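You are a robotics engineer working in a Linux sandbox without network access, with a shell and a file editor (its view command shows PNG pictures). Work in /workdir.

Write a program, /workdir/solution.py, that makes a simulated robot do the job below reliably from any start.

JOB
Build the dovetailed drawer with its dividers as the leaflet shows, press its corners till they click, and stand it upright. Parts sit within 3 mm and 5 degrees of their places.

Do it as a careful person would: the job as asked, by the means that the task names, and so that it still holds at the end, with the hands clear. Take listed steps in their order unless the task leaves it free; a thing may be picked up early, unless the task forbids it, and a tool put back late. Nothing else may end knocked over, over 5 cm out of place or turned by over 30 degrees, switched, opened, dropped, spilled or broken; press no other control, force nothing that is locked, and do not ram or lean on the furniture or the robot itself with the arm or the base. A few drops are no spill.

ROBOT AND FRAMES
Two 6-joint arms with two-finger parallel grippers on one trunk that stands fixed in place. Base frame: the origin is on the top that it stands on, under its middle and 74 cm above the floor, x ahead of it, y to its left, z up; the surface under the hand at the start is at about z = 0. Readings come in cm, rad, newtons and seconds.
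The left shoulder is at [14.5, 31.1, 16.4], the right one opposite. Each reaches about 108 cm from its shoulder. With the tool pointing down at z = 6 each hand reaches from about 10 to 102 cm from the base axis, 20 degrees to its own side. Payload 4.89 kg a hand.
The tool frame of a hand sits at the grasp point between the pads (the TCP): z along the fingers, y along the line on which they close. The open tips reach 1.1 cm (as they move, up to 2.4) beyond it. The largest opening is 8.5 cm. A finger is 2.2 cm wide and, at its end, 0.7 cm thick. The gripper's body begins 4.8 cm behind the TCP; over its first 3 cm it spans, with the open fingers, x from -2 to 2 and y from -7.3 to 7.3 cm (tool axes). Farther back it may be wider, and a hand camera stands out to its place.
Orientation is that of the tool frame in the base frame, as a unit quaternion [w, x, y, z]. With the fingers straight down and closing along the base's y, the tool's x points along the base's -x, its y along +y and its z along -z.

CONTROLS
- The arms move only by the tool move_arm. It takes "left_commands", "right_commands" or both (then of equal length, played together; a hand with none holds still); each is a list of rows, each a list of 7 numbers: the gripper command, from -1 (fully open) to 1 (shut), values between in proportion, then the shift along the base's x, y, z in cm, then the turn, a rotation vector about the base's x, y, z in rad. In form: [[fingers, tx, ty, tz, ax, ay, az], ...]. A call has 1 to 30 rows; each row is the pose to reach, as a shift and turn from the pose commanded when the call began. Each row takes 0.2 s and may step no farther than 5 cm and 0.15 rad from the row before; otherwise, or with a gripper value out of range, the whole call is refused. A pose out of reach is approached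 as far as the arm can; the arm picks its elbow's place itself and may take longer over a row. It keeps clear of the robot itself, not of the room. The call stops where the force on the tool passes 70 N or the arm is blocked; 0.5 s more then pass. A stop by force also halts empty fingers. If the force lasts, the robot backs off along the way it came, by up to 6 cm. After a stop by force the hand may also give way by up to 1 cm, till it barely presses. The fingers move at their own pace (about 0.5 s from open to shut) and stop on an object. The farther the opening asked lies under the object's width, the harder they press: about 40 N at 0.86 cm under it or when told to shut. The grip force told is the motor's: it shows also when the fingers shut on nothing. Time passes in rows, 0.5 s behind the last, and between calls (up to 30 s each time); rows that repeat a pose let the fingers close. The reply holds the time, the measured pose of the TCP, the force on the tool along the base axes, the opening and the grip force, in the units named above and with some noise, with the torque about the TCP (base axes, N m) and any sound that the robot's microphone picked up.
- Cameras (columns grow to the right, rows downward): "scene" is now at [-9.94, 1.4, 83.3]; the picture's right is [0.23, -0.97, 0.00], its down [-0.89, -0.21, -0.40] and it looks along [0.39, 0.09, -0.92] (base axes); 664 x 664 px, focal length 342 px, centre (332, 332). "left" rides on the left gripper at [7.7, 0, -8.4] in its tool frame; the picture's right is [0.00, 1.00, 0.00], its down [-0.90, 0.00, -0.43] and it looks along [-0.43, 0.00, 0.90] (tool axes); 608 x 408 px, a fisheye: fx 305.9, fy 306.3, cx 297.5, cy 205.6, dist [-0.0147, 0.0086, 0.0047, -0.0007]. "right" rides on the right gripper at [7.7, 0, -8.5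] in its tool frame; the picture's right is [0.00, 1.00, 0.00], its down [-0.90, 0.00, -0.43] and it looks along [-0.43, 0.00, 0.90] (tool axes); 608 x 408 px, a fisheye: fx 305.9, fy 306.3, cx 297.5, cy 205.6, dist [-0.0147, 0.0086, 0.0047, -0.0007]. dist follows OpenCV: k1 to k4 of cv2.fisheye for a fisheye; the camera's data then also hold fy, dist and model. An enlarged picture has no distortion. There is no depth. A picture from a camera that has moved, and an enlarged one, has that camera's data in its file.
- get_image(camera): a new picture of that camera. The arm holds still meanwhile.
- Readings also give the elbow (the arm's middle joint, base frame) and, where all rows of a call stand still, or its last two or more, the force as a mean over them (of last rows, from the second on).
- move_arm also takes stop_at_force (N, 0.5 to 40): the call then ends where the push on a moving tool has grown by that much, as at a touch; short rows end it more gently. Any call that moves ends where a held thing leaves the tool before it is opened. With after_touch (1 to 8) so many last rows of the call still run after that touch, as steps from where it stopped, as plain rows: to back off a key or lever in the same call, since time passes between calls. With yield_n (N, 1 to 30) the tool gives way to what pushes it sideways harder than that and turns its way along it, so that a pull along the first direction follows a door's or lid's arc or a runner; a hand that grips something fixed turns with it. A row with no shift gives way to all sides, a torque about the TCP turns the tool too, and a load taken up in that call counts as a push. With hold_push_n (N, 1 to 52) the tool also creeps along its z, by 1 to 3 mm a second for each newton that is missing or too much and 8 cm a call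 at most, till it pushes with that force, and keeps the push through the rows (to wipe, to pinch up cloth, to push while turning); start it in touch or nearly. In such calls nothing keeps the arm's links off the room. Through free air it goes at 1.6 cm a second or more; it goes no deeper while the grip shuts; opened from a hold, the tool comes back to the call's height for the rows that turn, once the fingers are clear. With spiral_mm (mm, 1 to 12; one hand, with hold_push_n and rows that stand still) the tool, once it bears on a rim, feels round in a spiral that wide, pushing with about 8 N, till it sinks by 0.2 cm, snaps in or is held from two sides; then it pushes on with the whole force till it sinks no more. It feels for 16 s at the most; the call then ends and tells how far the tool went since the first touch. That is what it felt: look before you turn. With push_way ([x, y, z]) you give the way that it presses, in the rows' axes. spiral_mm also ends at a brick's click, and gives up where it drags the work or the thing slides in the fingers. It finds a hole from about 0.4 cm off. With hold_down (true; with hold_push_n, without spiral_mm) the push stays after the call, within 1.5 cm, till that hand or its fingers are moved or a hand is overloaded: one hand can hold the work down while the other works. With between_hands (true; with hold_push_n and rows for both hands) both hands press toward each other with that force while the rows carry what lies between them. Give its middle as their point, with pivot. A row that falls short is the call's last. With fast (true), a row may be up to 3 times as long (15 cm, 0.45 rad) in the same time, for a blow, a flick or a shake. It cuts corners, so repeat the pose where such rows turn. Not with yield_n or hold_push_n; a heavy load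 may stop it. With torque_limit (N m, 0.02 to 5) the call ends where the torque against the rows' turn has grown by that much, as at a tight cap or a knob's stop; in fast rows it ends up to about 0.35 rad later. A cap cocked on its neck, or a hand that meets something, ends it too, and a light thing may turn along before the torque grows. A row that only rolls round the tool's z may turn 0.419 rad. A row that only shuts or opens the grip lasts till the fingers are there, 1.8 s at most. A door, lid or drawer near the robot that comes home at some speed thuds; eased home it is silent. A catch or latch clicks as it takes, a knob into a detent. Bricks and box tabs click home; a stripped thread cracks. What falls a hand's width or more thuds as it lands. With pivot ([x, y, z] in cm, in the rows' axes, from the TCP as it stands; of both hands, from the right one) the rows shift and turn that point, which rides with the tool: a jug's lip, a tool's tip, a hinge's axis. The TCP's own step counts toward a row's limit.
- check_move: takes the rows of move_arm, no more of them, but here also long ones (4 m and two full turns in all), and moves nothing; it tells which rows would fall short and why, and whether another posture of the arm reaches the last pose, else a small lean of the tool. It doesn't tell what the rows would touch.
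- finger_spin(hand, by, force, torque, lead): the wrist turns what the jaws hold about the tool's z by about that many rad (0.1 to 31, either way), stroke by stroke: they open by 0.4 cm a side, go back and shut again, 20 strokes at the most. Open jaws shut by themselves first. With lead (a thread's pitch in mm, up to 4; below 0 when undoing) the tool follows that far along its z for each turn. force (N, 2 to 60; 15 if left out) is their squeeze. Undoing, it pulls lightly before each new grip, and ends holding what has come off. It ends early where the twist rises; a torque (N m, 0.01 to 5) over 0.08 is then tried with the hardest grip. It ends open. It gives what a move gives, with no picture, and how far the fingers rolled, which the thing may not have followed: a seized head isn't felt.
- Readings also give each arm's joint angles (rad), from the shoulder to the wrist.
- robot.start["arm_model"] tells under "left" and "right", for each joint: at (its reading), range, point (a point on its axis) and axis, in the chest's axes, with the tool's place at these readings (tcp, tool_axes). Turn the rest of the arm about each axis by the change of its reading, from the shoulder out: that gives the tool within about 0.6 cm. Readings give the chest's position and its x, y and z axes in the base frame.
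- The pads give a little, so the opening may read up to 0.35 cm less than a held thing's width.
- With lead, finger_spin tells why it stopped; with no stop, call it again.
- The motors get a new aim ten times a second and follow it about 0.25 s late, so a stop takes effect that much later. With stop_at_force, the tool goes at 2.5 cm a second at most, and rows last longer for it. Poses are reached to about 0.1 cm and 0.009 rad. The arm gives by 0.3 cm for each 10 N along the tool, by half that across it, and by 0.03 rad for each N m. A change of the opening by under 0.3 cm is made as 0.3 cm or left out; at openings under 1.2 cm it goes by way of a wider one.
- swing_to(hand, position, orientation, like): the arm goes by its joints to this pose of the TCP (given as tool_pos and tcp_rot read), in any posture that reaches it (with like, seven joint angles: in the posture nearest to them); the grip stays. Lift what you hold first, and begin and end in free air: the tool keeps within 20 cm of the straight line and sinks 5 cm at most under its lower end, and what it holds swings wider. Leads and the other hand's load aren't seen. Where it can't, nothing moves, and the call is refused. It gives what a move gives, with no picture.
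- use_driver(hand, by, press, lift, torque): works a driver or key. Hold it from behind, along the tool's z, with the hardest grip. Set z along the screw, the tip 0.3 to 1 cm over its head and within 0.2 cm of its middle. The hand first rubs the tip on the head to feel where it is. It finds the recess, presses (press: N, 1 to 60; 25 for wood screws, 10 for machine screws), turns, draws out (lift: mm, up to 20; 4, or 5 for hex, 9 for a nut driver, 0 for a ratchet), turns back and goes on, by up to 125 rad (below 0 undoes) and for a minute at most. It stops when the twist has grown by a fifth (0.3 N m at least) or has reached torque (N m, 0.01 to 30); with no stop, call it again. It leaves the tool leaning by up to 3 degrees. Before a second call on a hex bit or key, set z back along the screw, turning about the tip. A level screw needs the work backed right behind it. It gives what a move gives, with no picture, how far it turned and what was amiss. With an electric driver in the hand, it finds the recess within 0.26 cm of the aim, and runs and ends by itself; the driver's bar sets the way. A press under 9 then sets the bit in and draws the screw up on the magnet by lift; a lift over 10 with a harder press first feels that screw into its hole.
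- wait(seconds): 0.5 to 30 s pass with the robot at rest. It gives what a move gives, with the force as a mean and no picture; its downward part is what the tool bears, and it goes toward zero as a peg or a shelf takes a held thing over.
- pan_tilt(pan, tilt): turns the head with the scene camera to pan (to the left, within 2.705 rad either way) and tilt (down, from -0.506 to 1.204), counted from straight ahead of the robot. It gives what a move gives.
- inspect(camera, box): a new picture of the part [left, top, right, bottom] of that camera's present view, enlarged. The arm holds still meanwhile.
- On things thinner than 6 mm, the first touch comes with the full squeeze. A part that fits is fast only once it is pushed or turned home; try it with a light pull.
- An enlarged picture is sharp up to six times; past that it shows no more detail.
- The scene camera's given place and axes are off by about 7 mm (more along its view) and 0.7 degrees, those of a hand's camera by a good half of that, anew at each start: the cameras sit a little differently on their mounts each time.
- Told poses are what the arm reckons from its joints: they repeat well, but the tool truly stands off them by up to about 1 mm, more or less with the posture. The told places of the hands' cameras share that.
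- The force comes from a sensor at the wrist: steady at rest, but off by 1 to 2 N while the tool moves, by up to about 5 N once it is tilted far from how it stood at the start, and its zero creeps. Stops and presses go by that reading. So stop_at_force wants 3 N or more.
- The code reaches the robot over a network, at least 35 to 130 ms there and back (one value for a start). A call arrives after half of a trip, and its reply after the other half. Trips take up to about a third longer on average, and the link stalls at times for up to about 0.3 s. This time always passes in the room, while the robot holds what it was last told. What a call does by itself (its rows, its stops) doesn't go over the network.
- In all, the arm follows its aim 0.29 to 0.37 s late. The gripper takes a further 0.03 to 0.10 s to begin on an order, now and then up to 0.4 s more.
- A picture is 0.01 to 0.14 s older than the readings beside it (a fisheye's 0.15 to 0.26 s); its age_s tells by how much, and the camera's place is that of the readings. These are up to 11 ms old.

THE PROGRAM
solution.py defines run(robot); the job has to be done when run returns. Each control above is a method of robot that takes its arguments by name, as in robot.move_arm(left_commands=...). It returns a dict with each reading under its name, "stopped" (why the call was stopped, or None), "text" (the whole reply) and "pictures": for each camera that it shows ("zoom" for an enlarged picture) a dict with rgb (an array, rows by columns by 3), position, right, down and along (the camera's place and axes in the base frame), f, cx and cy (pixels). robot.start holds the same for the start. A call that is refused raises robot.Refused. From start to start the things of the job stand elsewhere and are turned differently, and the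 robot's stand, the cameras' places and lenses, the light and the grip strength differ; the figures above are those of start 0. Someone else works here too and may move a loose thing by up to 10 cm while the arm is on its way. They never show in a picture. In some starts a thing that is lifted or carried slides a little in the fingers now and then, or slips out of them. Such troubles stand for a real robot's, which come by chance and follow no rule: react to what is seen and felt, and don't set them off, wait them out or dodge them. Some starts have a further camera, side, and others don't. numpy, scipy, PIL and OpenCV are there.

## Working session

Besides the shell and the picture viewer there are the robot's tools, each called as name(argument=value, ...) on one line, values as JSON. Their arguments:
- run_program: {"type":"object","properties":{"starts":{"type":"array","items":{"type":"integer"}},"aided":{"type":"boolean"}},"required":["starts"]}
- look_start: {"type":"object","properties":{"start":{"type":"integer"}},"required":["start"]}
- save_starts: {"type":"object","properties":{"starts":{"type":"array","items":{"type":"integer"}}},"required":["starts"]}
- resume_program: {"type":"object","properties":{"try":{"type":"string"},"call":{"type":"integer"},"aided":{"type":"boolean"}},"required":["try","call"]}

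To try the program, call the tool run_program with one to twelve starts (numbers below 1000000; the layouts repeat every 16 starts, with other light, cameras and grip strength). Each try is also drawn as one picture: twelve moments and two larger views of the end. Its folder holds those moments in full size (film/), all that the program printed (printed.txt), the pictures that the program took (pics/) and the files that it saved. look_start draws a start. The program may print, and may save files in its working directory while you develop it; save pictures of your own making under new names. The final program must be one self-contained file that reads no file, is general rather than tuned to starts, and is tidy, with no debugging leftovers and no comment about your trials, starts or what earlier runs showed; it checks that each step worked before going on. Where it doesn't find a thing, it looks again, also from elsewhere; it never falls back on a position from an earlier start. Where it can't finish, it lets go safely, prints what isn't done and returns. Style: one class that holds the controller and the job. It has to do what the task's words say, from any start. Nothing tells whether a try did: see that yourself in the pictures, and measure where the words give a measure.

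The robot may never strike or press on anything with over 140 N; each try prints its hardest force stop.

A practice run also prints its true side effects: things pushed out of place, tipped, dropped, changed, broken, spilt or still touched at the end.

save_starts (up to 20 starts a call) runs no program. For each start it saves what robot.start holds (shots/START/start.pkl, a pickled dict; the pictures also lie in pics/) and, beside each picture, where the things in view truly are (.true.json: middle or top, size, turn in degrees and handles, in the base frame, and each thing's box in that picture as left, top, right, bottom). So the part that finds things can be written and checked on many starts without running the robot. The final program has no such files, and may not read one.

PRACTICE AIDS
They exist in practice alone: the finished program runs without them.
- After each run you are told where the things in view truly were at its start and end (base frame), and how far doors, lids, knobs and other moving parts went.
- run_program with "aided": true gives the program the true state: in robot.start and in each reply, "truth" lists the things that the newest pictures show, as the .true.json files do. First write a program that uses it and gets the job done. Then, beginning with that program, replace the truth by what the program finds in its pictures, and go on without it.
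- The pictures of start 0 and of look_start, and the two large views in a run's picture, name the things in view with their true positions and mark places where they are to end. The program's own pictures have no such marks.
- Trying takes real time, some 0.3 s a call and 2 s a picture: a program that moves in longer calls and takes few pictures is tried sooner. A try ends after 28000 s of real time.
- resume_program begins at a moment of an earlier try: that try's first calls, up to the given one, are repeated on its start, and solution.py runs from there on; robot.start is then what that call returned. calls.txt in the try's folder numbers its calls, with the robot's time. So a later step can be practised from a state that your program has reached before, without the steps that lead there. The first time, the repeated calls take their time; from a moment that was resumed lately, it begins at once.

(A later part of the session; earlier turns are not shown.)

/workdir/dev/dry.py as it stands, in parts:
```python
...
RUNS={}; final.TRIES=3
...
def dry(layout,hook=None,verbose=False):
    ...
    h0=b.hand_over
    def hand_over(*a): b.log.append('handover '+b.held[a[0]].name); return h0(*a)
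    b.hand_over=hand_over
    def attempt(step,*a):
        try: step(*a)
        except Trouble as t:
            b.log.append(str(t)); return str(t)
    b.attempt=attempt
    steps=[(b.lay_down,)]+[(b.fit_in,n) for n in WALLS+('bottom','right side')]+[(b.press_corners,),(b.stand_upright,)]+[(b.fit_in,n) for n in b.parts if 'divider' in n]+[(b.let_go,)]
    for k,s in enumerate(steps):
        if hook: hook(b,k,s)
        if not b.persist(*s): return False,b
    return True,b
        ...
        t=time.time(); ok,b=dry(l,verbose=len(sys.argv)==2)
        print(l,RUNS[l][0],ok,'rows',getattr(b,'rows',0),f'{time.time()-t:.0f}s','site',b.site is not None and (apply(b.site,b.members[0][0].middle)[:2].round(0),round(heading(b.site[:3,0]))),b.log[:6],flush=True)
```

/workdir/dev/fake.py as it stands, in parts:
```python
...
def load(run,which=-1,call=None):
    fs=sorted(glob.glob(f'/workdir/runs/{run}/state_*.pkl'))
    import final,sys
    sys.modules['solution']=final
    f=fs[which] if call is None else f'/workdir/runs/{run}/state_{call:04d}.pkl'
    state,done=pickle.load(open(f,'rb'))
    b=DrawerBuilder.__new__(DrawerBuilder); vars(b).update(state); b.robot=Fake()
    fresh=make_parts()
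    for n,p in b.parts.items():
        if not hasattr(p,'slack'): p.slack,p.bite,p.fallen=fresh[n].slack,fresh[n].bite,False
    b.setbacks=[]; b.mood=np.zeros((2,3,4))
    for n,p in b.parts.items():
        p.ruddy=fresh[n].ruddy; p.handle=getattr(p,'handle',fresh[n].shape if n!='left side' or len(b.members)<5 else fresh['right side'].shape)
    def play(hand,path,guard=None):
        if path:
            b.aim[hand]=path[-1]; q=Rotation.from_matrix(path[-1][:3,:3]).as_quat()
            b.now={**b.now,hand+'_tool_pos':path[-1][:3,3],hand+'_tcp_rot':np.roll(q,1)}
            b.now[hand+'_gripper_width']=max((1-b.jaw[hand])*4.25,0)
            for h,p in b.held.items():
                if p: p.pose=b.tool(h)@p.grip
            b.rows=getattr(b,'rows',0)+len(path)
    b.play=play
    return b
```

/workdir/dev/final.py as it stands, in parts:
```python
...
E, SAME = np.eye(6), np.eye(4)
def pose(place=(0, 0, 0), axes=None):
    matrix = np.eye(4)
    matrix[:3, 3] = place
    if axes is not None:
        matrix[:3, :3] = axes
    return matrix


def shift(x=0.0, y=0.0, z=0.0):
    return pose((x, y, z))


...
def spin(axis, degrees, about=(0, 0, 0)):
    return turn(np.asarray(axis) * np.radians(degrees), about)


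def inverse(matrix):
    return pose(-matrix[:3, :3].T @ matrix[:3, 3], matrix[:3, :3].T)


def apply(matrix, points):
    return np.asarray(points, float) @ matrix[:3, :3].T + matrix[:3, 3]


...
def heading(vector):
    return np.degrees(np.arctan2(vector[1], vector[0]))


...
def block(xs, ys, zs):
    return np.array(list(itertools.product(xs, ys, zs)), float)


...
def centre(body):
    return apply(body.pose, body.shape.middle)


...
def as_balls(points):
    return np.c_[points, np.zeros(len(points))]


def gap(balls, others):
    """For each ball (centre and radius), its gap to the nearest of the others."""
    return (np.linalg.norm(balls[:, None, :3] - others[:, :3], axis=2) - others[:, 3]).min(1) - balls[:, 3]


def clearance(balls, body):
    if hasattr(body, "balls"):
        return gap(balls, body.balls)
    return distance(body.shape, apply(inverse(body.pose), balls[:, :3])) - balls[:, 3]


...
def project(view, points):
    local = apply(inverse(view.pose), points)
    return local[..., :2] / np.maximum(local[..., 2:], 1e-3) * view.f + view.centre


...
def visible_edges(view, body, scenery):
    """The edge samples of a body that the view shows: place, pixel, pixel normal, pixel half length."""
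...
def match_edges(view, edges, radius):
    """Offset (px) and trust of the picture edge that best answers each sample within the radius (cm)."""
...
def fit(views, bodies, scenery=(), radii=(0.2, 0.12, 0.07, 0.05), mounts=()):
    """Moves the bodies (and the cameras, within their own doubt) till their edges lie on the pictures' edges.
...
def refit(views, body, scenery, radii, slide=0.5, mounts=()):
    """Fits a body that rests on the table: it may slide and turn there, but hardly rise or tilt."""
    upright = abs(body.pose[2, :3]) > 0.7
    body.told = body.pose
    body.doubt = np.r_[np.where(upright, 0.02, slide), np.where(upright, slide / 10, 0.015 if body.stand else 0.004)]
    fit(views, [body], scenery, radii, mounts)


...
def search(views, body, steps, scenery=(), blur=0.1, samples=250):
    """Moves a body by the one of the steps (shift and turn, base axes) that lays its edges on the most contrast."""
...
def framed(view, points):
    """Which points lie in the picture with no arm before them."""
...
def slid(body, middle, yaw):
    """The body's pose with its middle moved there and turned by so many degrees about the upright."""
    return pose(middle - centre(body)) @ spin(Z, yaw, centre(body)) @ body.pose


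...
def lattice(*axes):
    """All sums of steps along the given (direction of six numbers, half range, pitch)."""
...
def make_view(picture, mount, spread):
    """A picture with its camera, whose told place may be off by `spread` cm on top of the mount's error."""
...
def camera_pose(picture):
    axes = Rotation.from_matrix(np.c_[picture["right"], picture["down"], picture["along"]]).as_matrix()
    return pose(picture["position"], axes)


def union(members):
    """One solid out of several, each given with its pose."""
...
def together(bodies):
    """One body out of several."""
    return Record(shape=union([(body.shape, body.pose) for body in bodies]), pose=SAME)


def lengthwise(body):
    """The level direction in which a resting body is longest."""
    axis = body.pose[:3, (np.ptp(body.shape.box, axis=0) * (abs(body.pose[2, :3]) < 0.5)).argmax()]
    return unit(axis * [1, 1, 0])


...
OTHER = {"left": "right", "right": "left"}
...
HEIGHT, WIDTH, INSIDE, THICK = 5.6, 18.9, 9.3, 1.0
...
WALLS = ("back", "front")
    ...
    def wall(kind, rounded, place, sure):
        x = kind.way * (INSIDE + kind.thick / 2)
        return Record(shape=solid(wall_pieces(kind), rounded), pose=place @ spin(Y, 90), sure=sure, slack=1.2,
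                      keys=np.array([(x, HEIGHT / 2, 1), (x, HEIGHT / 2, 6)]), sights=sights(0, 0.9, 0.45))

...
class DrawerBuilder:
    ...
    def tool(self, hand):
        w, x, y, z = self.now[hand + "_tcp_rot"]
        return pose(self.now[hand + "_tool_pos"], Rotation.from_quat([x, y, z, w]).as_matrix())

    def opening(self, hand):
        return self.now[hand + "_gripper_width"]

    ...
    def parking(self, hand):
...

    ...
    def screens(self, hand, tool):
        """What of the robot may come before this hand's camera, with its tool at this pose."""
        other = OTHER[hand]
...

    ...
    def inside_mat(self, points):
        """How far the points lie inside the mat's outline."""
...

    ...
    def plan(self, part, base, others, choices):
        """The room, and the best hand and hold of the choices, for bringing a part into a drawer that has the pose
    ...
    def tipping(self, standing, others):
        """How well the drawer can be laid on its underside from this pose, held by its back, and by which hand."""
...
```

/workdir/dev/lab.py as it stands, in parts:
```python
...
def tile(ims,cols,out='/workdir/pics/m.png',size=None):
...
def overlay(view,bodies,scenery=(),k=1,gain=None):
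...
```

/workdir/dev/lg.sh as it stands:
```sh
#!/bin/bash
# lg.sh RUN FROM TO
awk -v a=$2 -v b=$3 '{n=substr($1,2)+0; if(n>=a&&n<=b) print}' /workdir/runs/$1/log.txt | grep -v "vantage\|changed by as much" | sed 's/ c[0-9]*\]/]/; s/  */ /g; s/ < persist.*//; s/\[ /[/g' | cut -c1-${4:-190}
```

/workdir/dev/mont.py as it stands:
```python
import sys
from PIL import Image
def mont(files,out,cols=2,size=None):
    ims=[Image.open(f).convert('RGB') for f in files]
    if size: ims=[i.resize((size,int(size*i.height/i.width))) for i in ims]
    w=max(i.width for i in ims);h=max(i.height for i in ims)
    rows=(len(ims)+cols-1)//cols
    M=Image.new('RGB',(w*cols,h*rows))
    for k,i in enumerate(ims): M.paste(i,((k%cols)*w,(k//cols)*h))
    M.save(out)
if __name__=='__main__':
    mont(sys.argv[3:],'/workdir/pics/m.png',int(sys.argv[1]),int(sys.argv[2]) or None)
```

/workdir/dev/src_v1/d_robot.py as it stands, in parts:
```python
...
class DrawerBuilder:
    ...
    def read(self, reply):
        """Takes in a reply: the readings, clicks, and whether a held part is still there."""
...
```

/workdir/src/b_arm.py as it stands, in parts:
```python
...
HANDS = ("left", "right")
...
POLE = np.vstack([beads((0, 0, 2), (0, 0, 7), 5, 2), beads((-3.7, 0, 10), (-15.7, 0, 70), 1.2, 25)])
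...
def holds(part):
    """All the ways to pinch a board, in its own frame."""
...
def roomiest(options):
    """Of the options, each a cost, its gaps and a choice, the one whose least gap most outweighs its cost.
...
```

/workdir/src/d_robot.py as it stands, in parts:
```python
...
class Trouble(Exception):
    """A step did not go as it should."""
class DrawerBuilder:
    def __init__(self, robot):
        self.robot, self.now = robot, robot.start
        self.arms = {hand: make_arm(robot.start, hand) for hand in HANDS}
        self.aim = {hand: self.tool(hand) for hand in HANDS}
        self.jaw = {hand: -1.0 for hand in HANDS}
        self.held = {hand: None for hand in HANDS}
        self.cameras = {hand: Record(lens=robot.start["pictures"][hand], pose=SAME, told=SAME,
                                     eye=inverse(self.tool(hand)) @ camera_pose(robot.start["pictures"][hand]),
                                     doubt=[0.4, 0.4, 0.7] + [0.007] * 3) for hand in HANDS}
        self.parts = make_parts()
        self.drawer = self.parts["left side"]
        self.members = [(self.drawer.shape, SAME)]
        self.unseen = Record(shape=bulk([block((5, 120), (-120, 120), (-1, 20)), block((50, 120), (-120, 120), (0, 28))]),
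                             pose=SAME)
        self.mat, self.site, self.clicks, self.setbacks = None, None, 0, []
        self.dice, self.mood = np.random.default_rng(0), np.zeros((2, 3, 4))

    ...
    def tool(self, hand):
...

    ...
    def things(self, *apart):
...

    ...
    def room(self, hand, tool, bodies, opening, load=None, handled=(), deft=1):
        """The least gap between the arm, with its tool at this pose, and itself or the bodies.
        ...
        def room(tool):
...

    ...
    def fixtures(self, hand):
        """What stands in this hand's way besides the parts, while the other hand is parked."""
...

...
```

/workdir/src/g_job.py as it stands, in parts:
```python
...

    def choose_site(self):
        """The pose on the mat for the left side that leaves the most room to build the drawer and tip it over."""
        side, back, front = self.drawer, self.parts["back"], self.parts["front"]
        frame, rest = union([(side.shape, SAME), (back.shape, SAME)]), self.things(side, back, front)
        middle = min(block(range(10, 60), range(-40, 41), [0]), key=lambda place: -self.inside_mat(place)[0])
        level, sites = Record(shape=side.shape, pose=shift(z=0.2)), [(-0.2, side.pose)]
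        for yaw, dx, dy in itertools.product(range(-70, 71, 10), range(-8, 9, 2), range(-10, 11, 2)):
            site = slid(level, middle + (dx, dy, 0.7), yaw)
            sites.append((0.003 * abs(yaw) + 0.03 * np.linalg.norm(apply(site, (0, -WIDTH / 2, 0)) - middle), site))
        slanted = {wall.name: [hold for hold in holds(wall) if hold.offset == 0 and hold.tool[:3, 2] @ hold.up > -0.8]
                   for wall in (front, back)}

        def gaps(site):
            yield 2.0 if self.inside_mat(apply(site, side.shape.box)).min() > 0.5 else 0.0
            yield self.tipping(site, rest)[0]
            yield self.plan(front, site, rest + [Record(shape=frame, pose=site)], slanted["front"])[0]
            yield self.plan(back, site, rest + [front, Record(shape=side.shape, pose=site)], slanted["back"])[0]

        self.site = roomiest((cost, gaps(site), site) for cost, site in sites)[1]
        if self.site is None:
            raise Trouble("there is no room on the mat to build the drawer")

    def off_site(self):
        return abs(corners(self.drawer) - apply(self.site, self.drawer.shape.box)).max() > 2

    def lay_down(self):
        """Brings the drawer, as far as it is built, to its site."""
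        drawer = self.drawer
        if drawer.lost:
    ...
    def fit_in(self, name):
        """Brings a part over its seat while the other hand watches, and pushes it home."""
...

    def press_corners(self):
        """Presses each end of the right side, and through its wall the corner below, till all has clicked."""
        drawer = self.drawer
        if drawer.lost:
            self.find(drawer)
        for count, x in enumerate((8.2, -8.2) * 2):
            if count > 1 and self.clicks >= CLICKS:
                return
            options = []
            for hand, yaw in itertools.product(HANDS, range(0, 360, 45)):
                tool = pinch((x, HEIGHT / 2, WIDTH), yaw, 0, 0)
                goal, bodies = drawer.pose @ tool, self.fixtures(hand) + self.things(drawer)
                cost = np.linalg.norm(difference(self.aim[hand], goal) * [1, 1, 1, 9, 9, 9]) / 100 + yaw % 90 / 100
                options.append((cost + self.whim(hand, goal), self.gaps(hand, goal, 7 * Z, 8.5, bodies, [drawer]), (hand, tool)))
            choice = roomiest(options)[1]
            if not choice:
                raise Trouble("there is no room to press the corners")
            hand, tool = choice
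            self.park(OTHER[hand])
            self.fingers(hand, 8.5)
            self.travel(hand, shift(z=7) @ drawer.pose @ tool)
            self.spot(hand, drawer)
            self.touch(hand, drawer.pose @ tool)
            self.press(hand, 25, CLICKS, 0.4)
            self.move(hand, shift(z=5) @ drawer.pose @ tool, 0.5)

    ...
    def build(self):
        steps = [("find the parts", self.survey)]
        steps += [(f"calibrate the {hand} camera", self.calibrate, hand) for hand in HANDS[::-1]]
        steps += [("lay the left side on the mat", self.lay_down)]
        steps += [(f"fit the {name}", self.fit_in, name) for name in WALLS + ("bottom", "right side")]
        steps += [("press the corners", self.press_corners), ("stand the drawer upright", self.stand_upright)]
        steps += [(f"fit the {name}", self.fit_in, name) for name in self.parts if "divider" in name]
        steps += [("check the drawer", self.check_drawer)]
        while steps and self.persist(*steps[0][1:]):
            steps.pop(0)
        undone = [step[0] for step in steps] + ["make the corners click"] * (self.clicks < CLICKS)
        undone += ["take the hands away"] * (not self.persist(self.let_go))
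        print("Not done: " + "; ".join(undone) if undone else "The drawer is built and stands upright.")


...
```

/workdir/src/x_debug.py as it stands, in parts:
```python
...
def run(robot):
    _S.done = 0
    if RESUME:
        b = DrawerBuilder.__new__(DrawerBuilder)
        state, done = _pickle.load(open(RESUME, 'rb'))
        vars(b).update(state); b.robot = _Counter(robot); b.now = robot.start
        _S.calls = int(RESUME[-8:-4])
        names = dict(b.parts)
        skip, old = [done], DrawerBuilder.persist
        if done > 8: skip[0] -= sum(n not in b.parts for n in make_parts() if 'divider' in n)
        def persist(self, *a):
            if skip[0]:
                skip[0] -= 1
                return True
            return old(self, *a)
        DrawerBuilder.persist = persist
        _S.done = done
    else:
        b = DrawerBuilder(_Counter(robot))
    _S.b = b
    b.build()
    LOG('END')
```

```bash
cd /workdir/dev; cat > t12.py <<'E'
from dry import *
b=load(RUNS[8][0],call=RUNS[8][1]); self=b
for p in b.things(): print(p.name,centre(p).round(1),round(heading(lengthwise(p))))
side, back, front = self.drawer, self.parts["back"], self.parts["front"]
frame, rest = union([(side.shape, SAME), (back.shape, SAME)]), self.things(side, back, front)
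middle = min(block(range(10, 60), range(-40, 41), [0]), key=lambda place: -self.inside_mat(place)[0]); print(middle, self.inside_mat(middle))
level=Record(shape=side.shape, pose=shift(z=0.2))
slanted = {wall.name: [hold for hold in holds(wall) if hold.offset == 0 and hold.tool[:3, 2] @ hold.up > -0.8] for wall in (front, back)}
allh={w.name:list(holds(w)) for w in (front,back)}
for yaw in (-30,0,30,60):
  for dx,dy in itertools.product((-4,0,4),(-4,2,8)):
    site = slid(level, middle + (dx, dy, 0.7), yaw)
    print(yaw,dx,dy,'mat %.1f tip %.1f front %.1f all %.1f back %.1f'%(self.inside_mat(apply(site, side.shape.box)).min(), self.tipping(site, rest)[0], self.plan(front, site, rest + [Record(shape=frame, pose=site)], slanted["front"])[0], self.plan(front, site, rest + [Record(shape=frame, pose=site)], allh["front"])[0], self.plan(back, site, rest + [front, Record(shape=side.shape, pose=site)], slanted["back"])[0]))
for hand in HANDS:
  for h in slanted['front']:
    g=front.pose@h.tool
    if g[2,2]<-0.5: print(hand,g[:3,2].round(1),g[:3,0].round(1),'%.1f %.1f'%(b.room(hand,g,b.fixtures(hand)+rest,h.opening,handled=[front],deft=3),b.room(hand,g,[b.unseen],h.opening)))
E
python3 t12.py
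```

```text
left side [ 32.8 -17.5   0.7] -48
back [23.5 20.2  0.5] -2
front [17.  10.5  0.7] -2
bottom [ 43.8 -48.2   9.8] -88
right side [26.1 30.5  0.5] 174
first long divider [ 24.6 -32.    2.9] -4
second long divider [ 24.4 -35.8   2.9] -4
first short divider [ 24.1 -39.6   2.9] -4
second short divider [ 23.8 -43.4   2.9] -4
rack [ 24.2 -37.7   1.4] 86
holder [ 43.8 -48.2   1.7] -88
leaflet [ 64.2 -10.   13.3] 82
[ 27. -11.   0.] [13.99]
-30 -4 -4 mat -0.5 tip -5.2 front -inf all -inf back 1.1
-30 -4 2 mat -0.5 tip -1.1 front -inf all -inf back 2.0
-30 -4 8 mat -0.5 tip -12.8 front -inf all 2.0 back 2.0
-30 0 -4 mat 2.3 tip -5.2 front -inf all -inf back 2.0
-30 0 2 mat 3.5 tip -1.2 front 1.1 all 1.4 back 2.0
-30 0 8 mat 0.6 tip -11.4 front 1.4 all 2.0 back 2.0
-30 4 -4 mat 0.1 tip -5.2 front 1.4 all 2.0 back 2.0
-30 4 2 mat 0.3 tip -1.2 front 1.4 all 2.0 back 2.0
-30 4 8 mat 0.3 tip -8.4 front 1.4 all 2.0 back 2.0
0 -4 -4 mat -0.5 tip -6.8 front -inf all 2.0 back -inf
0 -4 2 mat -0.5 tip -1.2 front -inf all -inf back 2.0
0 -4 8 mat -0.5 tip 1.8 front -inf all -inf back 2.0
0 0 -4 mat 3.5 tip -6.8 front -inf all 0.3 back -inf
0 0 2 mat 3.5 tip -1.2 front -inf all -inf back 2.0
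0 0 8 mat 3.5 tip 1.9 front -inf all -inf back 2.0
0 4 -4 mat 0.3 tip -6.8 front -inf all -inf back -inf
0 4 2 mat 0.3 tip -1.2 front -inf all -inf back 2.0
0 4 8 mat 0.3 tip 0.1 front -inf all 0.3 back 2.0
30 -4 -4 mat -0.5 tip -5.0 front -inf all -inf back -inf
30 -4 2 mat -0.5 tip -1.0 front -inf all -inf back -inf
30 -4 8 mat -0.5 tip -0.2 front -inf all -inf back 2.0
30 0 -4 mat 2.8 tip -5.0 front -inf all -inf back -inf
30 0 2 mat 3.5 tip -1.1 front -inf all -inf back -inf
30 0 8 mat 0.6 tip 1.4 front -inf all 0.7 back 2.0
30 4 -4 mat 0.3 tip -6.5 front -inf all -inf back -inf
30 4 2 mat 0.3 tip -1.5 front -inf all -inf back 1.6
30 4 8 mat 0.3 tip -0.5 front -inf all -inf back 2.0
60 -4 -4 mat -0.0 tip -1.2 front -inf all -inf back -inf
60 -4 2 mat 2.3 tip 1.2 front -inf all -inf back -inf
60 -4 8 mat -2.2 tip 1.1 front -inf all -inf back 1.1
60 0 -4 mat -0.0 tip -2.9 front -inf all -inf back -inf
60 0 2 mat 3.8 tip -1.9 front -inf all -inf back -inf
60 0 8 mat -2.2 tip -1.2 front -inf all -inf back 2.0
60 4 -4 mat -0.0 tip -5.2 front -inf all -inf back -inf
60 4 2 mat 3.1 tip -4.9 front -inf all -inf back 1.8
60 4 8 mat -2.2 tip -4.9 front -inf all -inf back 2.0
left [-0.7  0.  -0.7] [-0.7  0.   0.7] 1.4 8.0
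left [ 0.7 -0.  -0.7] [-0.7  0.  -0.7] 0.3 0.3
left [ 0.7 -0.  -0.7] [ 0.7 -0.   0.7] 0.3 0.3
left [-0.7  0.  -0.7] [ 0.7 -0.  -0.7] 1.2 8.0
right [-0.7  0.  -0.7] [-0.7  0.   0.7] 1.4 8.0
right [ 0.7 -0.  -0.7] [-0.7  0.  -0.7] -6.0 -6.0
right [ 0.7 -0.  -0.7] [ 0.7 -0.   0.7] -6.0 -6.0
right [-0.7  0.  -0.7] [ 0.7 -0.  -0.7] 1.2 8.0
```

```bash
cd /workdir; ls pics | grep -i leaf | head; ls dev | tr '\n' ' ' | cut -c1-1500
```

```text
__pycache__ arm.py base.py bottom_views.pkl ctl.py d1.py d1.txt d2.py d2.txt d3.py d4.py d5.py d6.py dbg.py dry.py exp_walls.py fake.py final.py found.pkl geo.py job.py kin.py lab.py lg.sh lib0.py lines.py mem.py models.py mont.py outs.py reach2.pkl src_v1 st_a.pkl st_b.pkl st_c.pkl st_d.pkl st_e.pkl st_f.pkl st_g.pkl st_h.pkl st_i.pkl st_j.pkl st_k.pkl state0.pkl state1.pkl t1.py t10.py t11.py t12.py t13.py t14.py t2.py t3.py t4.py t5.py t6.py t7.py t8.py t9.py tint.py truth.py truths.py 
```

View /workdir/runs/043_start72/d0018_locate_leaflet_0.jpg

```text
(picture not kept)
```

```bash
cd /workdir; python3 - <<'E'
def sub(f,a,b,n=1):
    s=open('src/'+f).read(); assert s.count(a)>=1,(f,a); open('src/'+f,'w').write(s.replace(a,b) if n==0 else s.replace(a,b,n))
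s=open('src/g_job.py').read()
i,j=s.index('    def choose_site'),s.index('    def off_site')
s=s[:i]+'''    def choose_site(self):
        """Picks the left side's pose on the mat, and the order of the walls, for the most room to build the drawer
        and tip it over; after each setback it asks for less."""
        side, walls = self.drawer, [self.parts[name] for name in WALLS]
        middle = min(block(range(10, 60), range(-40, 41), [0]), key=lambda place: -self.inside_mat(place)[0])
        level, rest, sites = Record(shape=side.shape, pose=shift(z=0.2)), self.things(side, *walls), [(-0.2, side.pose)]
        for yaw, dx, dy in itertools.product(range(-70, 71, 10), range(-8, 9, 2), range(-10, 11, 2)):
            site = slid(level, middle + (dx, dy, 0.7), yaw)
            sites.append((0.003 * abs(yaw) + 0.03 * np.linalg.norm(apply(site, (0, -WIDTH / 2, 0)) - middle), site))
        slanted = {wall.name: [hold for hold in holds(wall) if hold.offset in (0, 3) and hold.tool[:3, 2] @ hold.up > -0.8]
                   for wall in walls}

        def gaps(site, first, second):
            laid, raised = (Record(shape=part.shape, pose=site) for part in (side, first))
            yield 2.0 if self.inside_mat(apply(site, side.shape.box)).min() > 0.5 else 0.0
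            if len(self.setbacks) < 1:
                yield self.tipping(site, rest)[0]
            if len(self.setbacks) < 2:
                yield self.plan(second, site, rest + [laid, raised], slanted[second.name])[0]
                yield self.plan(first, site, rest + [laid, second], slanted[first.name])[0]

        choice = roomiest((cost + extra, gaps(site, *order), (site, order))
                          for cost, site in sites for extra, order in ((0, walls), (0.2, walls[::-1])))[1]
        if not choice:
            raise Trouble("there is no room on the mat to build the drawer")
        self.site, self.walls = choice[0], [wall.name for wall in choice[1]]

'''+s[j:]
open('src/g_job.py','w').write(s)
sub('g_job.py','''    def press_corners(self):''','''    def fit_walls(self):
        for name in self.walls:
            self.fit_in(name)

    def press_corners(self):''')
sub('g_job.py','''        steps += [("lay the left side on the mat", self.lay_down)]
        steps += [(f"fit the {name}", self.fit_in, name) for name in WALLS + ("bottom", "right side")]
''','''        steps += [("lay the left side on the mat", self.lay_down), ("fit the back and the front", self.fit_walls)]
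        steps += [(f"fit the {name}", self.fit_in, name) for name in ("bottom", "right side")]
''')
sub('d_robot.py',"self.mat, self.site, self.clicks, self.setbacks = None, None, 0, []","self.mat, self.site, self.walls, self.clicks, self.setbacks = None, None, WALLS, 0, []")
E
sed -i 's/if done > 8: skip/if done > 7: skip/' src/x_debug.py
sed -i "s/+\[(b.fit_in,n) for n in WALLS+('bottom','right side')\]/+[(b.fit_walls,)]+[(b.fit_in,n) for n in ('bottom','right side')]/; s/b.log\[:6\],flush/b.walls[0],b.log[:6],flush/" dev/dry.py; sed -i 's/b.setbacks=\[\];/b.setbacks=[]; b.walls=getattr(b,"walls",WALLS);/' dev/fake.py
python3 build.py; cd dev; (OMP_NUM_THREADS=1 timeout 560 python3 dry.py 0 1 2 3 4 5 6 7 > d1.txt 2>&1 &); OMP_NUM_THREADS=1 timeout 560 python3 dry.py 8 9 10 11 12 13 14 15 > d2.txt 2>&1; sleep 20; cat d1.txt d2.txt | cut -c1-260
```

```text
0 043_start64 True rows 1638 23s site (array([34., 17.]), 10) back []
1 043_start65 True rows 1692 20s site (array([34.,  9.]), -10) back []
2 043_start66 True rows 1546 20s site (array([30., 17.]), 10) back []
3 043_start67 True rows 1627 18s site (array([30.,  9.]), -10) back []
4 043_start68 True rows 1492 13s site (array([32., 16.]), 20) back []
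5 042_start37 True rows 1904 16s site (array([28.,  4.]), -10) back []
6 043_start70 True rows 1654 16s site (array([34.,  8.]), 20) back []
7 042_start55 True rows 1594 14s site (array([30., 10.]), -10) back []
8 043_start72 True rows 1842 21s site (array([29., -3.]), 20) front []
9 043_start73 True rows 1598 23s site (array([30., 13.]), 0) back []
10 041_start26 True rows 1643 18s site (array([32., 27.]), 30) back []
11 043_start75 True rows 1570 19s site (array([38., 13.]), -70) back []
12 043_start76 True rows 1752 14s site (array([33., -1.]), -10) back []
13 042_start45 True rows 1616 14s site (array([32.,  9.]), 0) back []
14 043_start78 True rows 1710 15s site (array([34., 27.]), 30) back []
15 042_start47 True rows 1530 15s site (array([30.,  9.]), 0) back []
```

```bash
cd /workdir/dev; cat > dry2.py <<'E'
from dry import *
final.TRIES=8
def displace(b,part,rng):
    group=b.group(part); before=[g.pose for g in group]
    for _ in range(300):
        a=rng.uniform(0,6.28); r=rng.uniform(4,10); c=centre(together(group))
        m=shift(r*np.cos(a),r*np.sin(a))@spin(Z,rng.uniform(-25,25),c)
        pts=as_balls(np.vstack([apply(m@g.pose,g.shape.points[::3]) for g in group]))
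        if min(clearance(pts,o).min() for o in b.things(*group))>0.5 and pts[:,0].min()>6 and gap(pts,POLE).min()>1:
            for g in group: g.pose=m@g.pose
            return f'{part.name}->{centre(part)[:2].round(0)}'
for seed in range(int(sys.argv[1]),int(sys.argv[2])):
    rng=np.random.default_rng(seed); moves=[]; when=rng.choice(10,3,replace=False)
    def hook(b,k,s):
        if k in when:
            names={0:['left side'],1:['back','front','left side'],2:['bottom','left side'],3:['right side','left side'],4:['left side'],5:['left side']}.get(k) or [s[1],'left side']
            moves.append((k,displace(b,b.parts[rng.choice(names)],rng)))
    t=time.time(); ok,b=dry(seed%16,hook)
    if not ok or b.log: print(seed,seed%16,ok,f'{time.time()-t:.0f}s',moves,b.log[:9],flush=True)
print('done')
E
(OMP_NUM_THREADS=1 nohup python3 dry2.py 0 48 > d1.txt 2>&1 &); cd ..; grep -n "TROUBLE\|STEP\|GAVE" runs/043_start66/log.txt | cut -c1-130 | sed 's/ < persist.*//; s/ rss.*//' | head -40
```

```text
1:[0 t0 c1] STEP survey
39:[47 t105 c28] TROUBLE the front is nowhere to be seen < find < survey < attempt
54:[66 t161 c59] STEP calibrate right
56:[76 t191 c61] STEP calibrate left
58:[88 t229 c62] STEP lay_down
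66:[102 t260 c64] STEP fit_in back
79:[133 t329 c69] STEP fit_in front
92:[165 t405 c74] STEP fit_in bottom
106:[202 t494 c80] STEP fit_in right side
119:[238 t578 c85] STEP press_corners
126:[263 t626 c86] STEP stand_upright
130:[282 t668 c91] STEP fit_in first long divider
136:[295 t700 c91] TROUBLE the first long divider slipped out of the fingers < feel < play < fingers < travel < fit_in < attempt <
153:[323 t786 c118] TROUBLE enough looks < retrieve < find < pick_up < fetch < fit_in < attempt
154:[323 t786 c118] TROUBLE enough looks < retrieve < find < pick_up < fetch < fit_in < attempt
155:[323 t786 c118] TROUBLE enough looks < retrieve < find < pick_up < fetch < fit_in < attempt
156:[323 t786 c118] TROUBLE enough looks < retrieve < find < pick_up < fetch < fit_in < attempt
157:[323 t786 c118] TROUBLE enough looks < retrieve < find < pick_up < fetch < fit_in < attempt
158:[323 t786 c118] TROUBLE enough looks < retrieve < find < pick_up < fetch < fit_in < attempt
159:[323 t786 c118] TROUBLE enough looks < retrieve < find < pick_up < fetch < fit_in < attempt
160:[323 t786 c118] GAVE UP ('first long divider',)
161:[323 t786 c118] STEP let_go
162:[325 t801 c118] STEP fit_in second long divider
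168:[337 t826 c118] TROUBLE the second long divider slipped out of the fingers < feel < play < fingers < travel < fit_in < attempt
190:[397 t980 c137] STEP fit_in first short divider
196:[408 t1002 c138] TROUBLE the first short divider slipped out of the fingers < feel < play < fingers < travel < fit_in < attemp
216:[466 t1140 c153] TROUBLE the first short divider does not go in < sink < fit_in < attempt
227:[495 t1212 c160] TROUBLE the first short divider does not go in < sink < fit_in < attempt
238:[521 t1277 c166] TROUBLE the first short divider does not go in < sink < fit_in < attempt
249:[547 t1342 c172] TROUBLE the first short divider does not go in < sink < fit_in < attempt
260:[575 t1413 c179] TROUBLE the first short divider does not go in < sink < fit_in < attempt
271:[601 t1480 c185] TROUBLE the first short divider does not go in < sink < fit_in < attempt
282:[623 t1533 c190] TROUBLE the first short divider does not go in < sink < fit_in < attempt
284:[625 t1539 c190] GAVE UP ('first short divider',)
285:[625 t1539 c190] STEP let_go
287:[634 t1571 c191] STEP fit_in second short divider
294:[646 t1598 c191] TROUBLE the second short divider slipped out of the fingers < feel < play < fingers < travel < fit_in < attem
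301:[664 t1644 c198] TROUBLE the fingers did not get hold of the second short divider < clasp < pick_up < fetch < fit_in < attempt
303:[668 t1656 c199] TROUBLE the second short divider is not where it was < spot < pick_up < fetch < fit_in < attempt
324:[721 t1793 c216] TROUBLE the second short divider does not go in < sink < fit_in < attempt
```

```bash
cd /workdir; for n in 70 78; do grep -B9 -A1 "does not sit" runs/043_start$n/log.txt | grep -v vantage | cut -c1-170 | sed 's/  */ /g'; echo; done; dev/lg.sh 043_start66 0 22 170
```

```text
[135 t350 c49] gauge bottom share 0.89 seen 175 slid 0.06 cm 0.4 deg
[135 t350 c49] look bottom close False share 0.89/0.75 misfit [ 0.21 -0.16 23.09 0.21 -0.14 22.92]
[144 t365 c50] look bottom close True share 0.95/0.78 misfit [ 0.07 -0.06 17.88 0.07 -0.04 17.79]
[152 t392 c50] reply None | row 23 (right hand): the force on the tool changed by as much as
[152 t397 c50] sunk [-0.02 -0.03 -0.03 -0.01 0.02 -0.05] force [-0.2 -0.5 1. ]
[154 t401 c50] pressed (8, 2) force [-1.32 -2.31 10.28] clicks 2 z 17.92 [-0.01 -0.01 -0.03 -0. 0.04 -0.05]
[157 t402 c51] gauge bottom share 0.67 seen 150 slid 0.48 cm 1.8 deg
[157 t402 c51] look bottom close False share 0.67/0.70 misfit [-0.79 -0.16 -0.39 -0.73 0.14 0.15]
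[157 t402 c51] TROUBLE the bottom does not sit in its place < fit_in < attempt < persist < persist < build < run < <module>
[160 t419 c51] fetched bottom by right width 0.42 along [-0.01 0. -1. ] place [29.66 6.26 18.05] along [-0.03 -0. -1. ]

[148 t397 c52] gauge bottom share 0.78 seen 205 slid 0.14 cm 0.4 deg
[148 t397 c52] look bottom close False share 0.78/0.76 misfit [ 0.17 0.12 23.03 0.12 0.21 22.68]
[157 t411 c53] look bottom close True share 0.89/0.78 misfit [ 0.06 -0.03 17.74 0.07 -0.04 17.81]
[161 t428 c53] reply None | row 22 (left hand): the force on the tool changed by as much as 
[161 t433 c53] sunk [ 0.04 0.07 -0.18 0.06 0.03 -0.17] force [-1. -0.9 0.7]
[164 t438 c53] pressed (8, 2) force [-0.52 0.75 12.84] clicks 2 z 17.91 [ 0.06 0.02 -0.19 0.08 -0.02 -0.18]
[167 t439 c54] gauge bottom share 0.87 seen 260 slid 0.89 cm 3.1 deg
[167 t439 c54] look bottom close False share 0.87/0.74 misfit [-0.83 -0.46 0.06 -0.79 -0.46 1.15]
[167 t439 c54] TROUBLE the bottom does not sit in its place < fit_in < attempt < persist < persist < build < run < <module>
[172 t465 c54] fetched bottom by left width 0.40 along [-0.01 0.01 -1. ] place [35. 23.64 17.34] along [ 0.05 0.03 -1. ]

[0 t0] STEP survey rss 89
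[18 t33] locate leaflet views 1 [64.85 19.85 13.25] x2.3 y92.3 up[0. 0. 1.] merit 0.88 ok True
[18 t33] locate left side views 5 [19.03 12.39 0.7 ] x145.1 y-124.9 up[0. 0. 1.] merit 0.91 ok True
[18 t33] locate back views 5 [31.99 43.95 0.5 ] x4.1 y94.1 up[-1. 0. 0.] merit 0.86 ok True
[18 t33] locate rack views 5 [20.48 -19.88 1.4 ] x-27.0 y63.0 up[0. 0. 1.] merit 0.76 ok True
[18 t33] locate right side views 5 [28.73 60.73 0.5 ] x156.0 y-114.0 up[0. 0. 1.] merit 0.96 ok True
[18 t33] locate front views 5 [29.13 30.31 0.7 ] x1.1 y91.1 up[-1. 0. 0.] merit 0.50 ok False
[21 t51] locate front views 1 [28.97 30.65 0.7 ] x1.1 y91.1 up[-1. 0. 0.] merit 0.39 ok False
```

```bash
cd /workdir; dev/lg.sh 043_start66 22 66 150 | grep front; python3 dev/mont.py 3 460 runs/043_start66/d0021_locate_front_0.jpg runs/043_start70/d0157_look_bottom_*.jpg runs/043_start78/d0167_look_bottom_*.jpg runs/043_start66/d0024_locate_front_0.jpg
```

```text
[23 t54] locate front views 1 [29.11 30.57 0.7 ] x180.0 y-90.0 up[-1. 0. 0.] merit 0.24 ok False
[25 t57] locate front views 1 [28.95 30.54 0.7 ] x1.1 y91.1 up[-1. 0. 0.] merit 0.53 ok False
[27 t61] locate front views 1 [29.01 30.59 0.7 ] x-178.9 y-88.9 up[-1. 0. 0.] merit 0.32 ok False
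[29 t65] locate front views 1 [29.04 30.58 0.7 ] x-0.0 y90.0 up[-1. 0. 0.] merit 0.40 ok False
[31 t71] locate front views 1 [31.74 30.5 0.7 ] x1.1 y91.1 up[-1. 0. 0.] merit 0.28 ok False
[33 t74] locate front views 1 [43.86 2.97 0.9 ] x90.0 y180.0 up[-1. 0. 0.] merit 0.28 ok False
[36 t83] locate front views 1 [32.84 87.17 0.7 ] x180.0 y-90.0 up[-1. 0. 0.] merit 0.26 ok False
[38 t87] locate front views 1 [38.48 87.52 0.7 ] x-0.0 y90.0 up[-1. 0. 0.] merit 0.25 ok False
[41 t94] locate front views 1 [26.4 -3.41 0.9 ] x176.6 y-93.4 up[-1. 0. 0.] merit 0.22 ok False
[43 t97] locate front views 1 [55.97 -25.09 0.7 ] x-114.4 y-24.4 up[-1. 0. 0.] merit 0.38 ok False
[45 t102] locate front views 1 [18.37 -70.26 0.7 ] x60.7 y150.7 up[-1. 0. 0.] merit 0.38 ok False
[47 t105] locate front views 1 [68.63 -70.83 0.7 ] x-90.4 y-0.4 up[-1. 0. 0.] merit 0.38 ok False
[47 t105] TROUBLE the front is nowhere to be seen < find < survey < attempt
[64 t133] locate front views 5 [29.2 30.31 0.7 ] x1.4 y91.4 up[-1. 0. 0.] merit 0.55 ok TrueTraceback (most recent call last):
  File "/workdir/dev/mont.py", line 12, in <module>
    mont(sys.argv[3:],'/workdir/pics/m.png',int(sys.argv[1]),int(sys.argv[2]) or None)
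    ~~~~^^^^^^^^^^^^^^^^^^^^^^^^^^^^^^^^^^^^^^^^^^^^^^^^^^^^^^^^^^^^^^^^^^^^^^^^^^^^^^
  File "/workdir/dev/mont.py", line 4, in mont
    ims=[Image.open(f).convert('RGB') for f in files]
         ~~~~~~~~~~^^^
    fp = builtins.open(filename, "rb")
FileNotFoundError: [Errno 2] No such file or directory: 'runs/043_start66/d0024_locate_front_0.jpg'
```

View /workdir/pics/m.png

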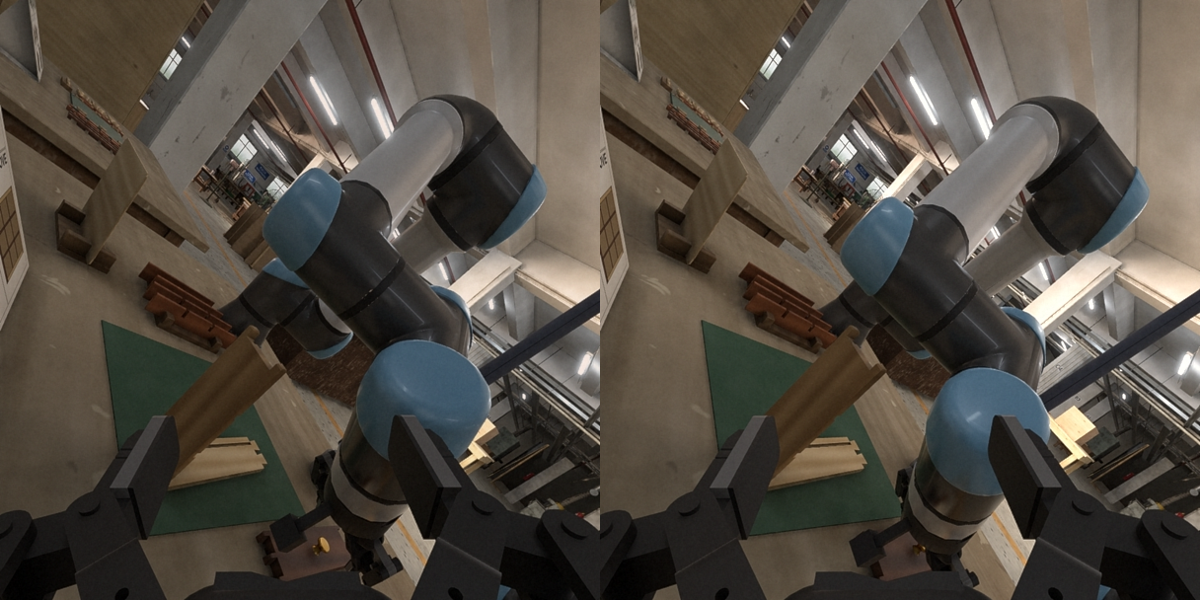

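```bash
cd /workdir; python3 dev/mont.py 3 460 runs/043_start66/d0021_locate_front_0.jpg runs/043_start70/d0157_look_bottom_*.jpg runs/043_start78/d0167_look_bottom_*.jpg runs/043_start66/d0025_locate_front_0.jpg; grep -h "locate front views 5" runs/04[0-3]*/log.txt | sed 's/.*merit//' | sort | tr '\n' ' '
```

```text
 0.50 ok False  0.54 ok False  0.54 ok False  0.55 ok True  0.62 ok True  0.65 ok True  0.66 ok True  0.67 ok True  0.68 ok True  0.68 ok True  0.70 ok True  0.70 ok True  0.71 ok True  0.71 ok True  0.71 ok True  0.75 ok True  0.77 ok True  0.83 ok True  0.83 ok True  0.83 ok True  0.84 ok True  0.84 ok True  0.86 ok True  0.86 ok True  0.86 ok True  0.87 ok True  0.87 ok True  0.88 ok True  0.89 ok True  0.90 ok True  0.90 ok True  0.90 ok True  0.91 ok True  0.92 ok True 
```

View /workdir/pics/m.png

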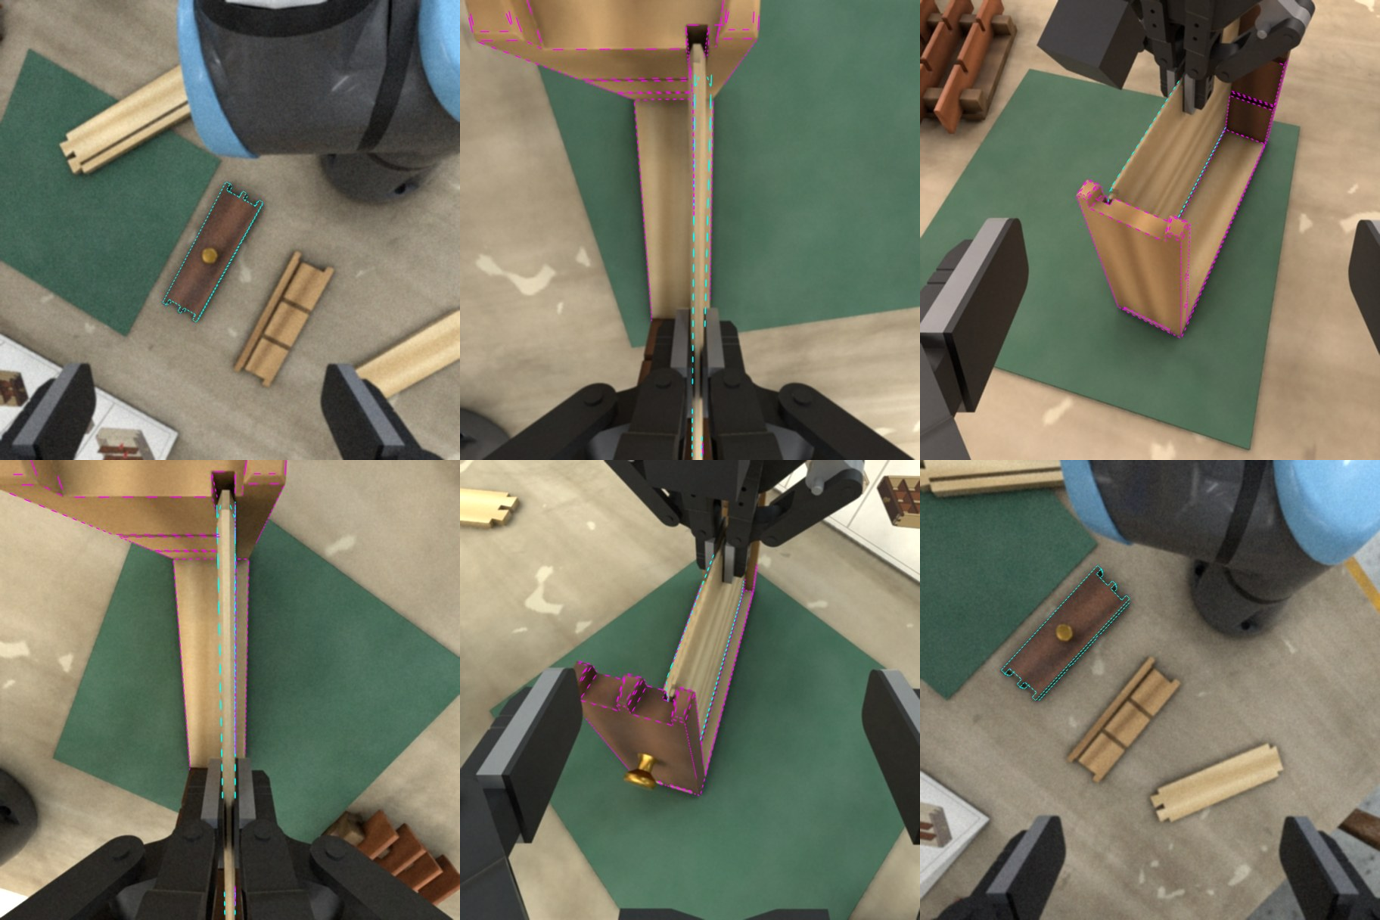

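```bash
cd /workdir/dev; ls ../runs/043_start66/pics | head -24 | tr '\n' ' '; cat ../runs/043_start66/pics/$(ls ../runs/043_start66/pics | grep zoom.json | head -1); sed -n 18,26p ../runs/043_start66/calls.txt; cat d1.txt | cut -c1-330
```

```text
000_left.json 000_left.png 000_right.json 000_right.png 000_scene.json 000_scene.png 008_scene.json 008_scene.png 009_zoom.json 009_zoom.png 011_zoom.json 011_zoom.png 013_zoom.json 013_zoom.png 016_zoom.json 016_zoom.png 020_zoom.json 020_zoom.png 023_zoom.json 023_zoom.png 027_zoom.json 027_zoom.png 030_zoom.json 030_zoom.png {"position": [-9.75, 1.63, 83.5], "right": [0.2532, -0.9674, 0.0], "down": [-0.874, -0.2288, -0.4287], "along": [0.4147, 0.1086, -0.9034], "f": 631.5, "cx": 268.8, "cy": 580.1, "age_s": 0.025}18 33.2 s inspect
19 47.7 s move_arm
20 50.9 s move_arm
21 50.9 s inspect
22 53.6 s move_arm
23 53.7 s inspect
24 57.2 s move_arm
25 57.2 s inspect
26 61.3 s move_arm
```

```bash
cd /workdir/dev; cat > redo.py <<'E'
from fake import *
import final
def pic(run,call):
    kinds=[l.split()[-1] for l in open(f'/workdir/runs/{run}/calls.txt')]
    k=sum(x=='inspect' for x in kinds[:call])-1
    f=sorted(glob.glob(f'/workdir/runs/{run}/pics/*_zoom.json'),key=lambda f:int(f.split('/')[-1].split('_')[0]))[k]
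    d=json.load(open(f)); d['rgb']=np.array(Image.open(f[:-4]+'png').convert('RGB')); return d
def put(b,hand,tool,opening):
    b.aim[hand]=tool; b.now={**b.now,hand+'_tool_pos':tool[:3,3],hand+'_tcp_rot':np.roll(Rotation.from_matrix(tool[:3,:3]).as_quat(),1),hand+'_gripper_width':opening}
def where(b,run,call,hand,opening):
    put(b,hand,camera_pose(pic(run,call))@inverse(b.cameras[hand].eye),opening)
def review(b,run,call,hand,spread=0.01):
    v=make_view(pic(run,call),b.cameras[hand],spread); v.screens=b.screens(hand,b.tool(hand)); return v
E
cat > t13.py <<'E'
from redo import *
run='043_start66'; b=load(run,call=66); p=b.parts['front']
for call,hand in ((21,'left'),(25,'left'),(29,'left')):
    put(b,'right',b.parking('right'),8.5); where(b,run,call,hand,8.5); v=review(b,run,call,hand)
    q=Record(shape=p.shape,pose=p.pose,doubt=[0.5]*3+[0.02]*3)
    search([v],q,lattice((E[0],1,0.1),(E[1],1,0.1),(E[5],0.06,0.02)),blur=0.25)
    fit([v],[q],b.things(p),np.array([0.5,0.3,0.2,0.15]))
    print(call,b.tool(hand)[:3,3],'share',q.share,'framed',framed(v,apply(q.pose,q.shape.points)).mean(),'grain',v.grain,centre(q))
for run,st,call,hand in (('043_start70',None,157,'right'),('043_start78',None,167,'left')):
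    st=max(int(f[-8:-4]) for f in glob.glob(f'/workdir/runs/{run}/state_*') if int(f[-8:-4])<call)
    b=load(run,call=st); p=b.parts['bottom']
    where(b,run,call-1,hand,0.4); where(b,run,call,OTHER[hand],8.5)
    vs=[review(b,run,call-1,hand,0.02),review(b,run,call,OTHER[hand],0.12)]
    p.pose=b.drawer.pose
    refit(vs,b.drawer,b.things(),(0.3,0.2,0.12),0.3)
    for dz in (0,0.2,0.4,0.6,1,2):
        q=Record(shape=p.shape,pose=shift(z=dz)@b.drawer.pose,doubt=[0.06]*3+[0.004]*3)
        fit(vs,[q],b.things(p),(0.1,0.07,0.05)); print(run,dz,round(q.share,2),q.seen,centre(q)-apply(b.drawer.pose,p.shape.middle))
E
python3 t13.py
```

```text
21 [31.   37.09 35.3 ] share 0.38536170466689973 framed 1.0 grain 2.834127 [29.02 30.62  1.12]
25 [33.1  48.04 35.22] share 0.5283097308636936 framed 1.0 grain 2.8656542 [29.06 30.64  1.18]
29 [54.87 49.88 35.26] share 0.40305912921371423 framed 1.0 grain 2.829206 [29.06 30.51  0.8 ]
043_start70 0 0.84 143 [0.   0.02 0.05]
043_start70 0.2 0.82 141 [0.01 0.01 0.21]
043_start70 0.4 0.83 142 [0.01 0.01 0.36]
043_start70 0.6 0.84 146 [0.02 0.   0.52]
043_start70 1 0.67 141 [0.03 0.04 0.93]
043_start70 2 0.37 139 [-0.03  0.01  2.  ]
043_start78 0 0.88 246 [-0.03 -0.02 -0.  ]
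043_start78 0.2 0.87 244 [-0.03 -0.03  0.18]
043_start78 0.4 0.85 233 [-0.02 -0.03  0.41]
043_start78 0.6 0.82 230 [-0.03 -0.04  0.6 ]
043_start78 1 0.84 238 [-0.05 -0.07  0.96]
043_start78 2 0.66 234 [-0.03 -0.03  2.01]
```

```bash
cd /workdir/dev; cat > t14.py <<'E'
from redo import *
run='043_start66'; b=load(run,call=66); p=b.parts['front']; ims=[]
for call,hand in ((21,'left'),(29,'left')):
    put(b,'right',b.parking('right'),8.5); where(b,run,call,hand,8.5); v=review(b,run,call,hand)
    q=Record(shape=p.shape,pose=p.pose,doubt=[0.5]*3+[0.02]*3)
    search([v],q,lattice((E[0],1,0.1),(E[1],1,0.1),(E[5],0.06,0.02)),blur=0.25)
    fit([v],[q],b.things(p),np.array([0.5,0.3,0.2,0.15]))
    im=overlay(v,[q],k=3); c=(project(v,centre(q))*3).astype(int); ims.append(im[max(c[1]-380,0):c[1]+380,max(c[0]-340,0):c[0]+340])
    e=visible_edges(v,q,[]); f,t=match_edges(v,e,0.15); print(len(f),np.median(e.scale),np.histogram(t,5,(0,1))[0],np.histogram(abs(f),[0,.5,1,1.5,2,9])[0])
tile(ims,2)
E
python3 t14.py
```

```text
173 9.612616307156022 [53 39 44 26 11] [104  37  22   5   5]
221 10.132337946578136 [71 23 36 61 30] [137  32   6  15  31]
```

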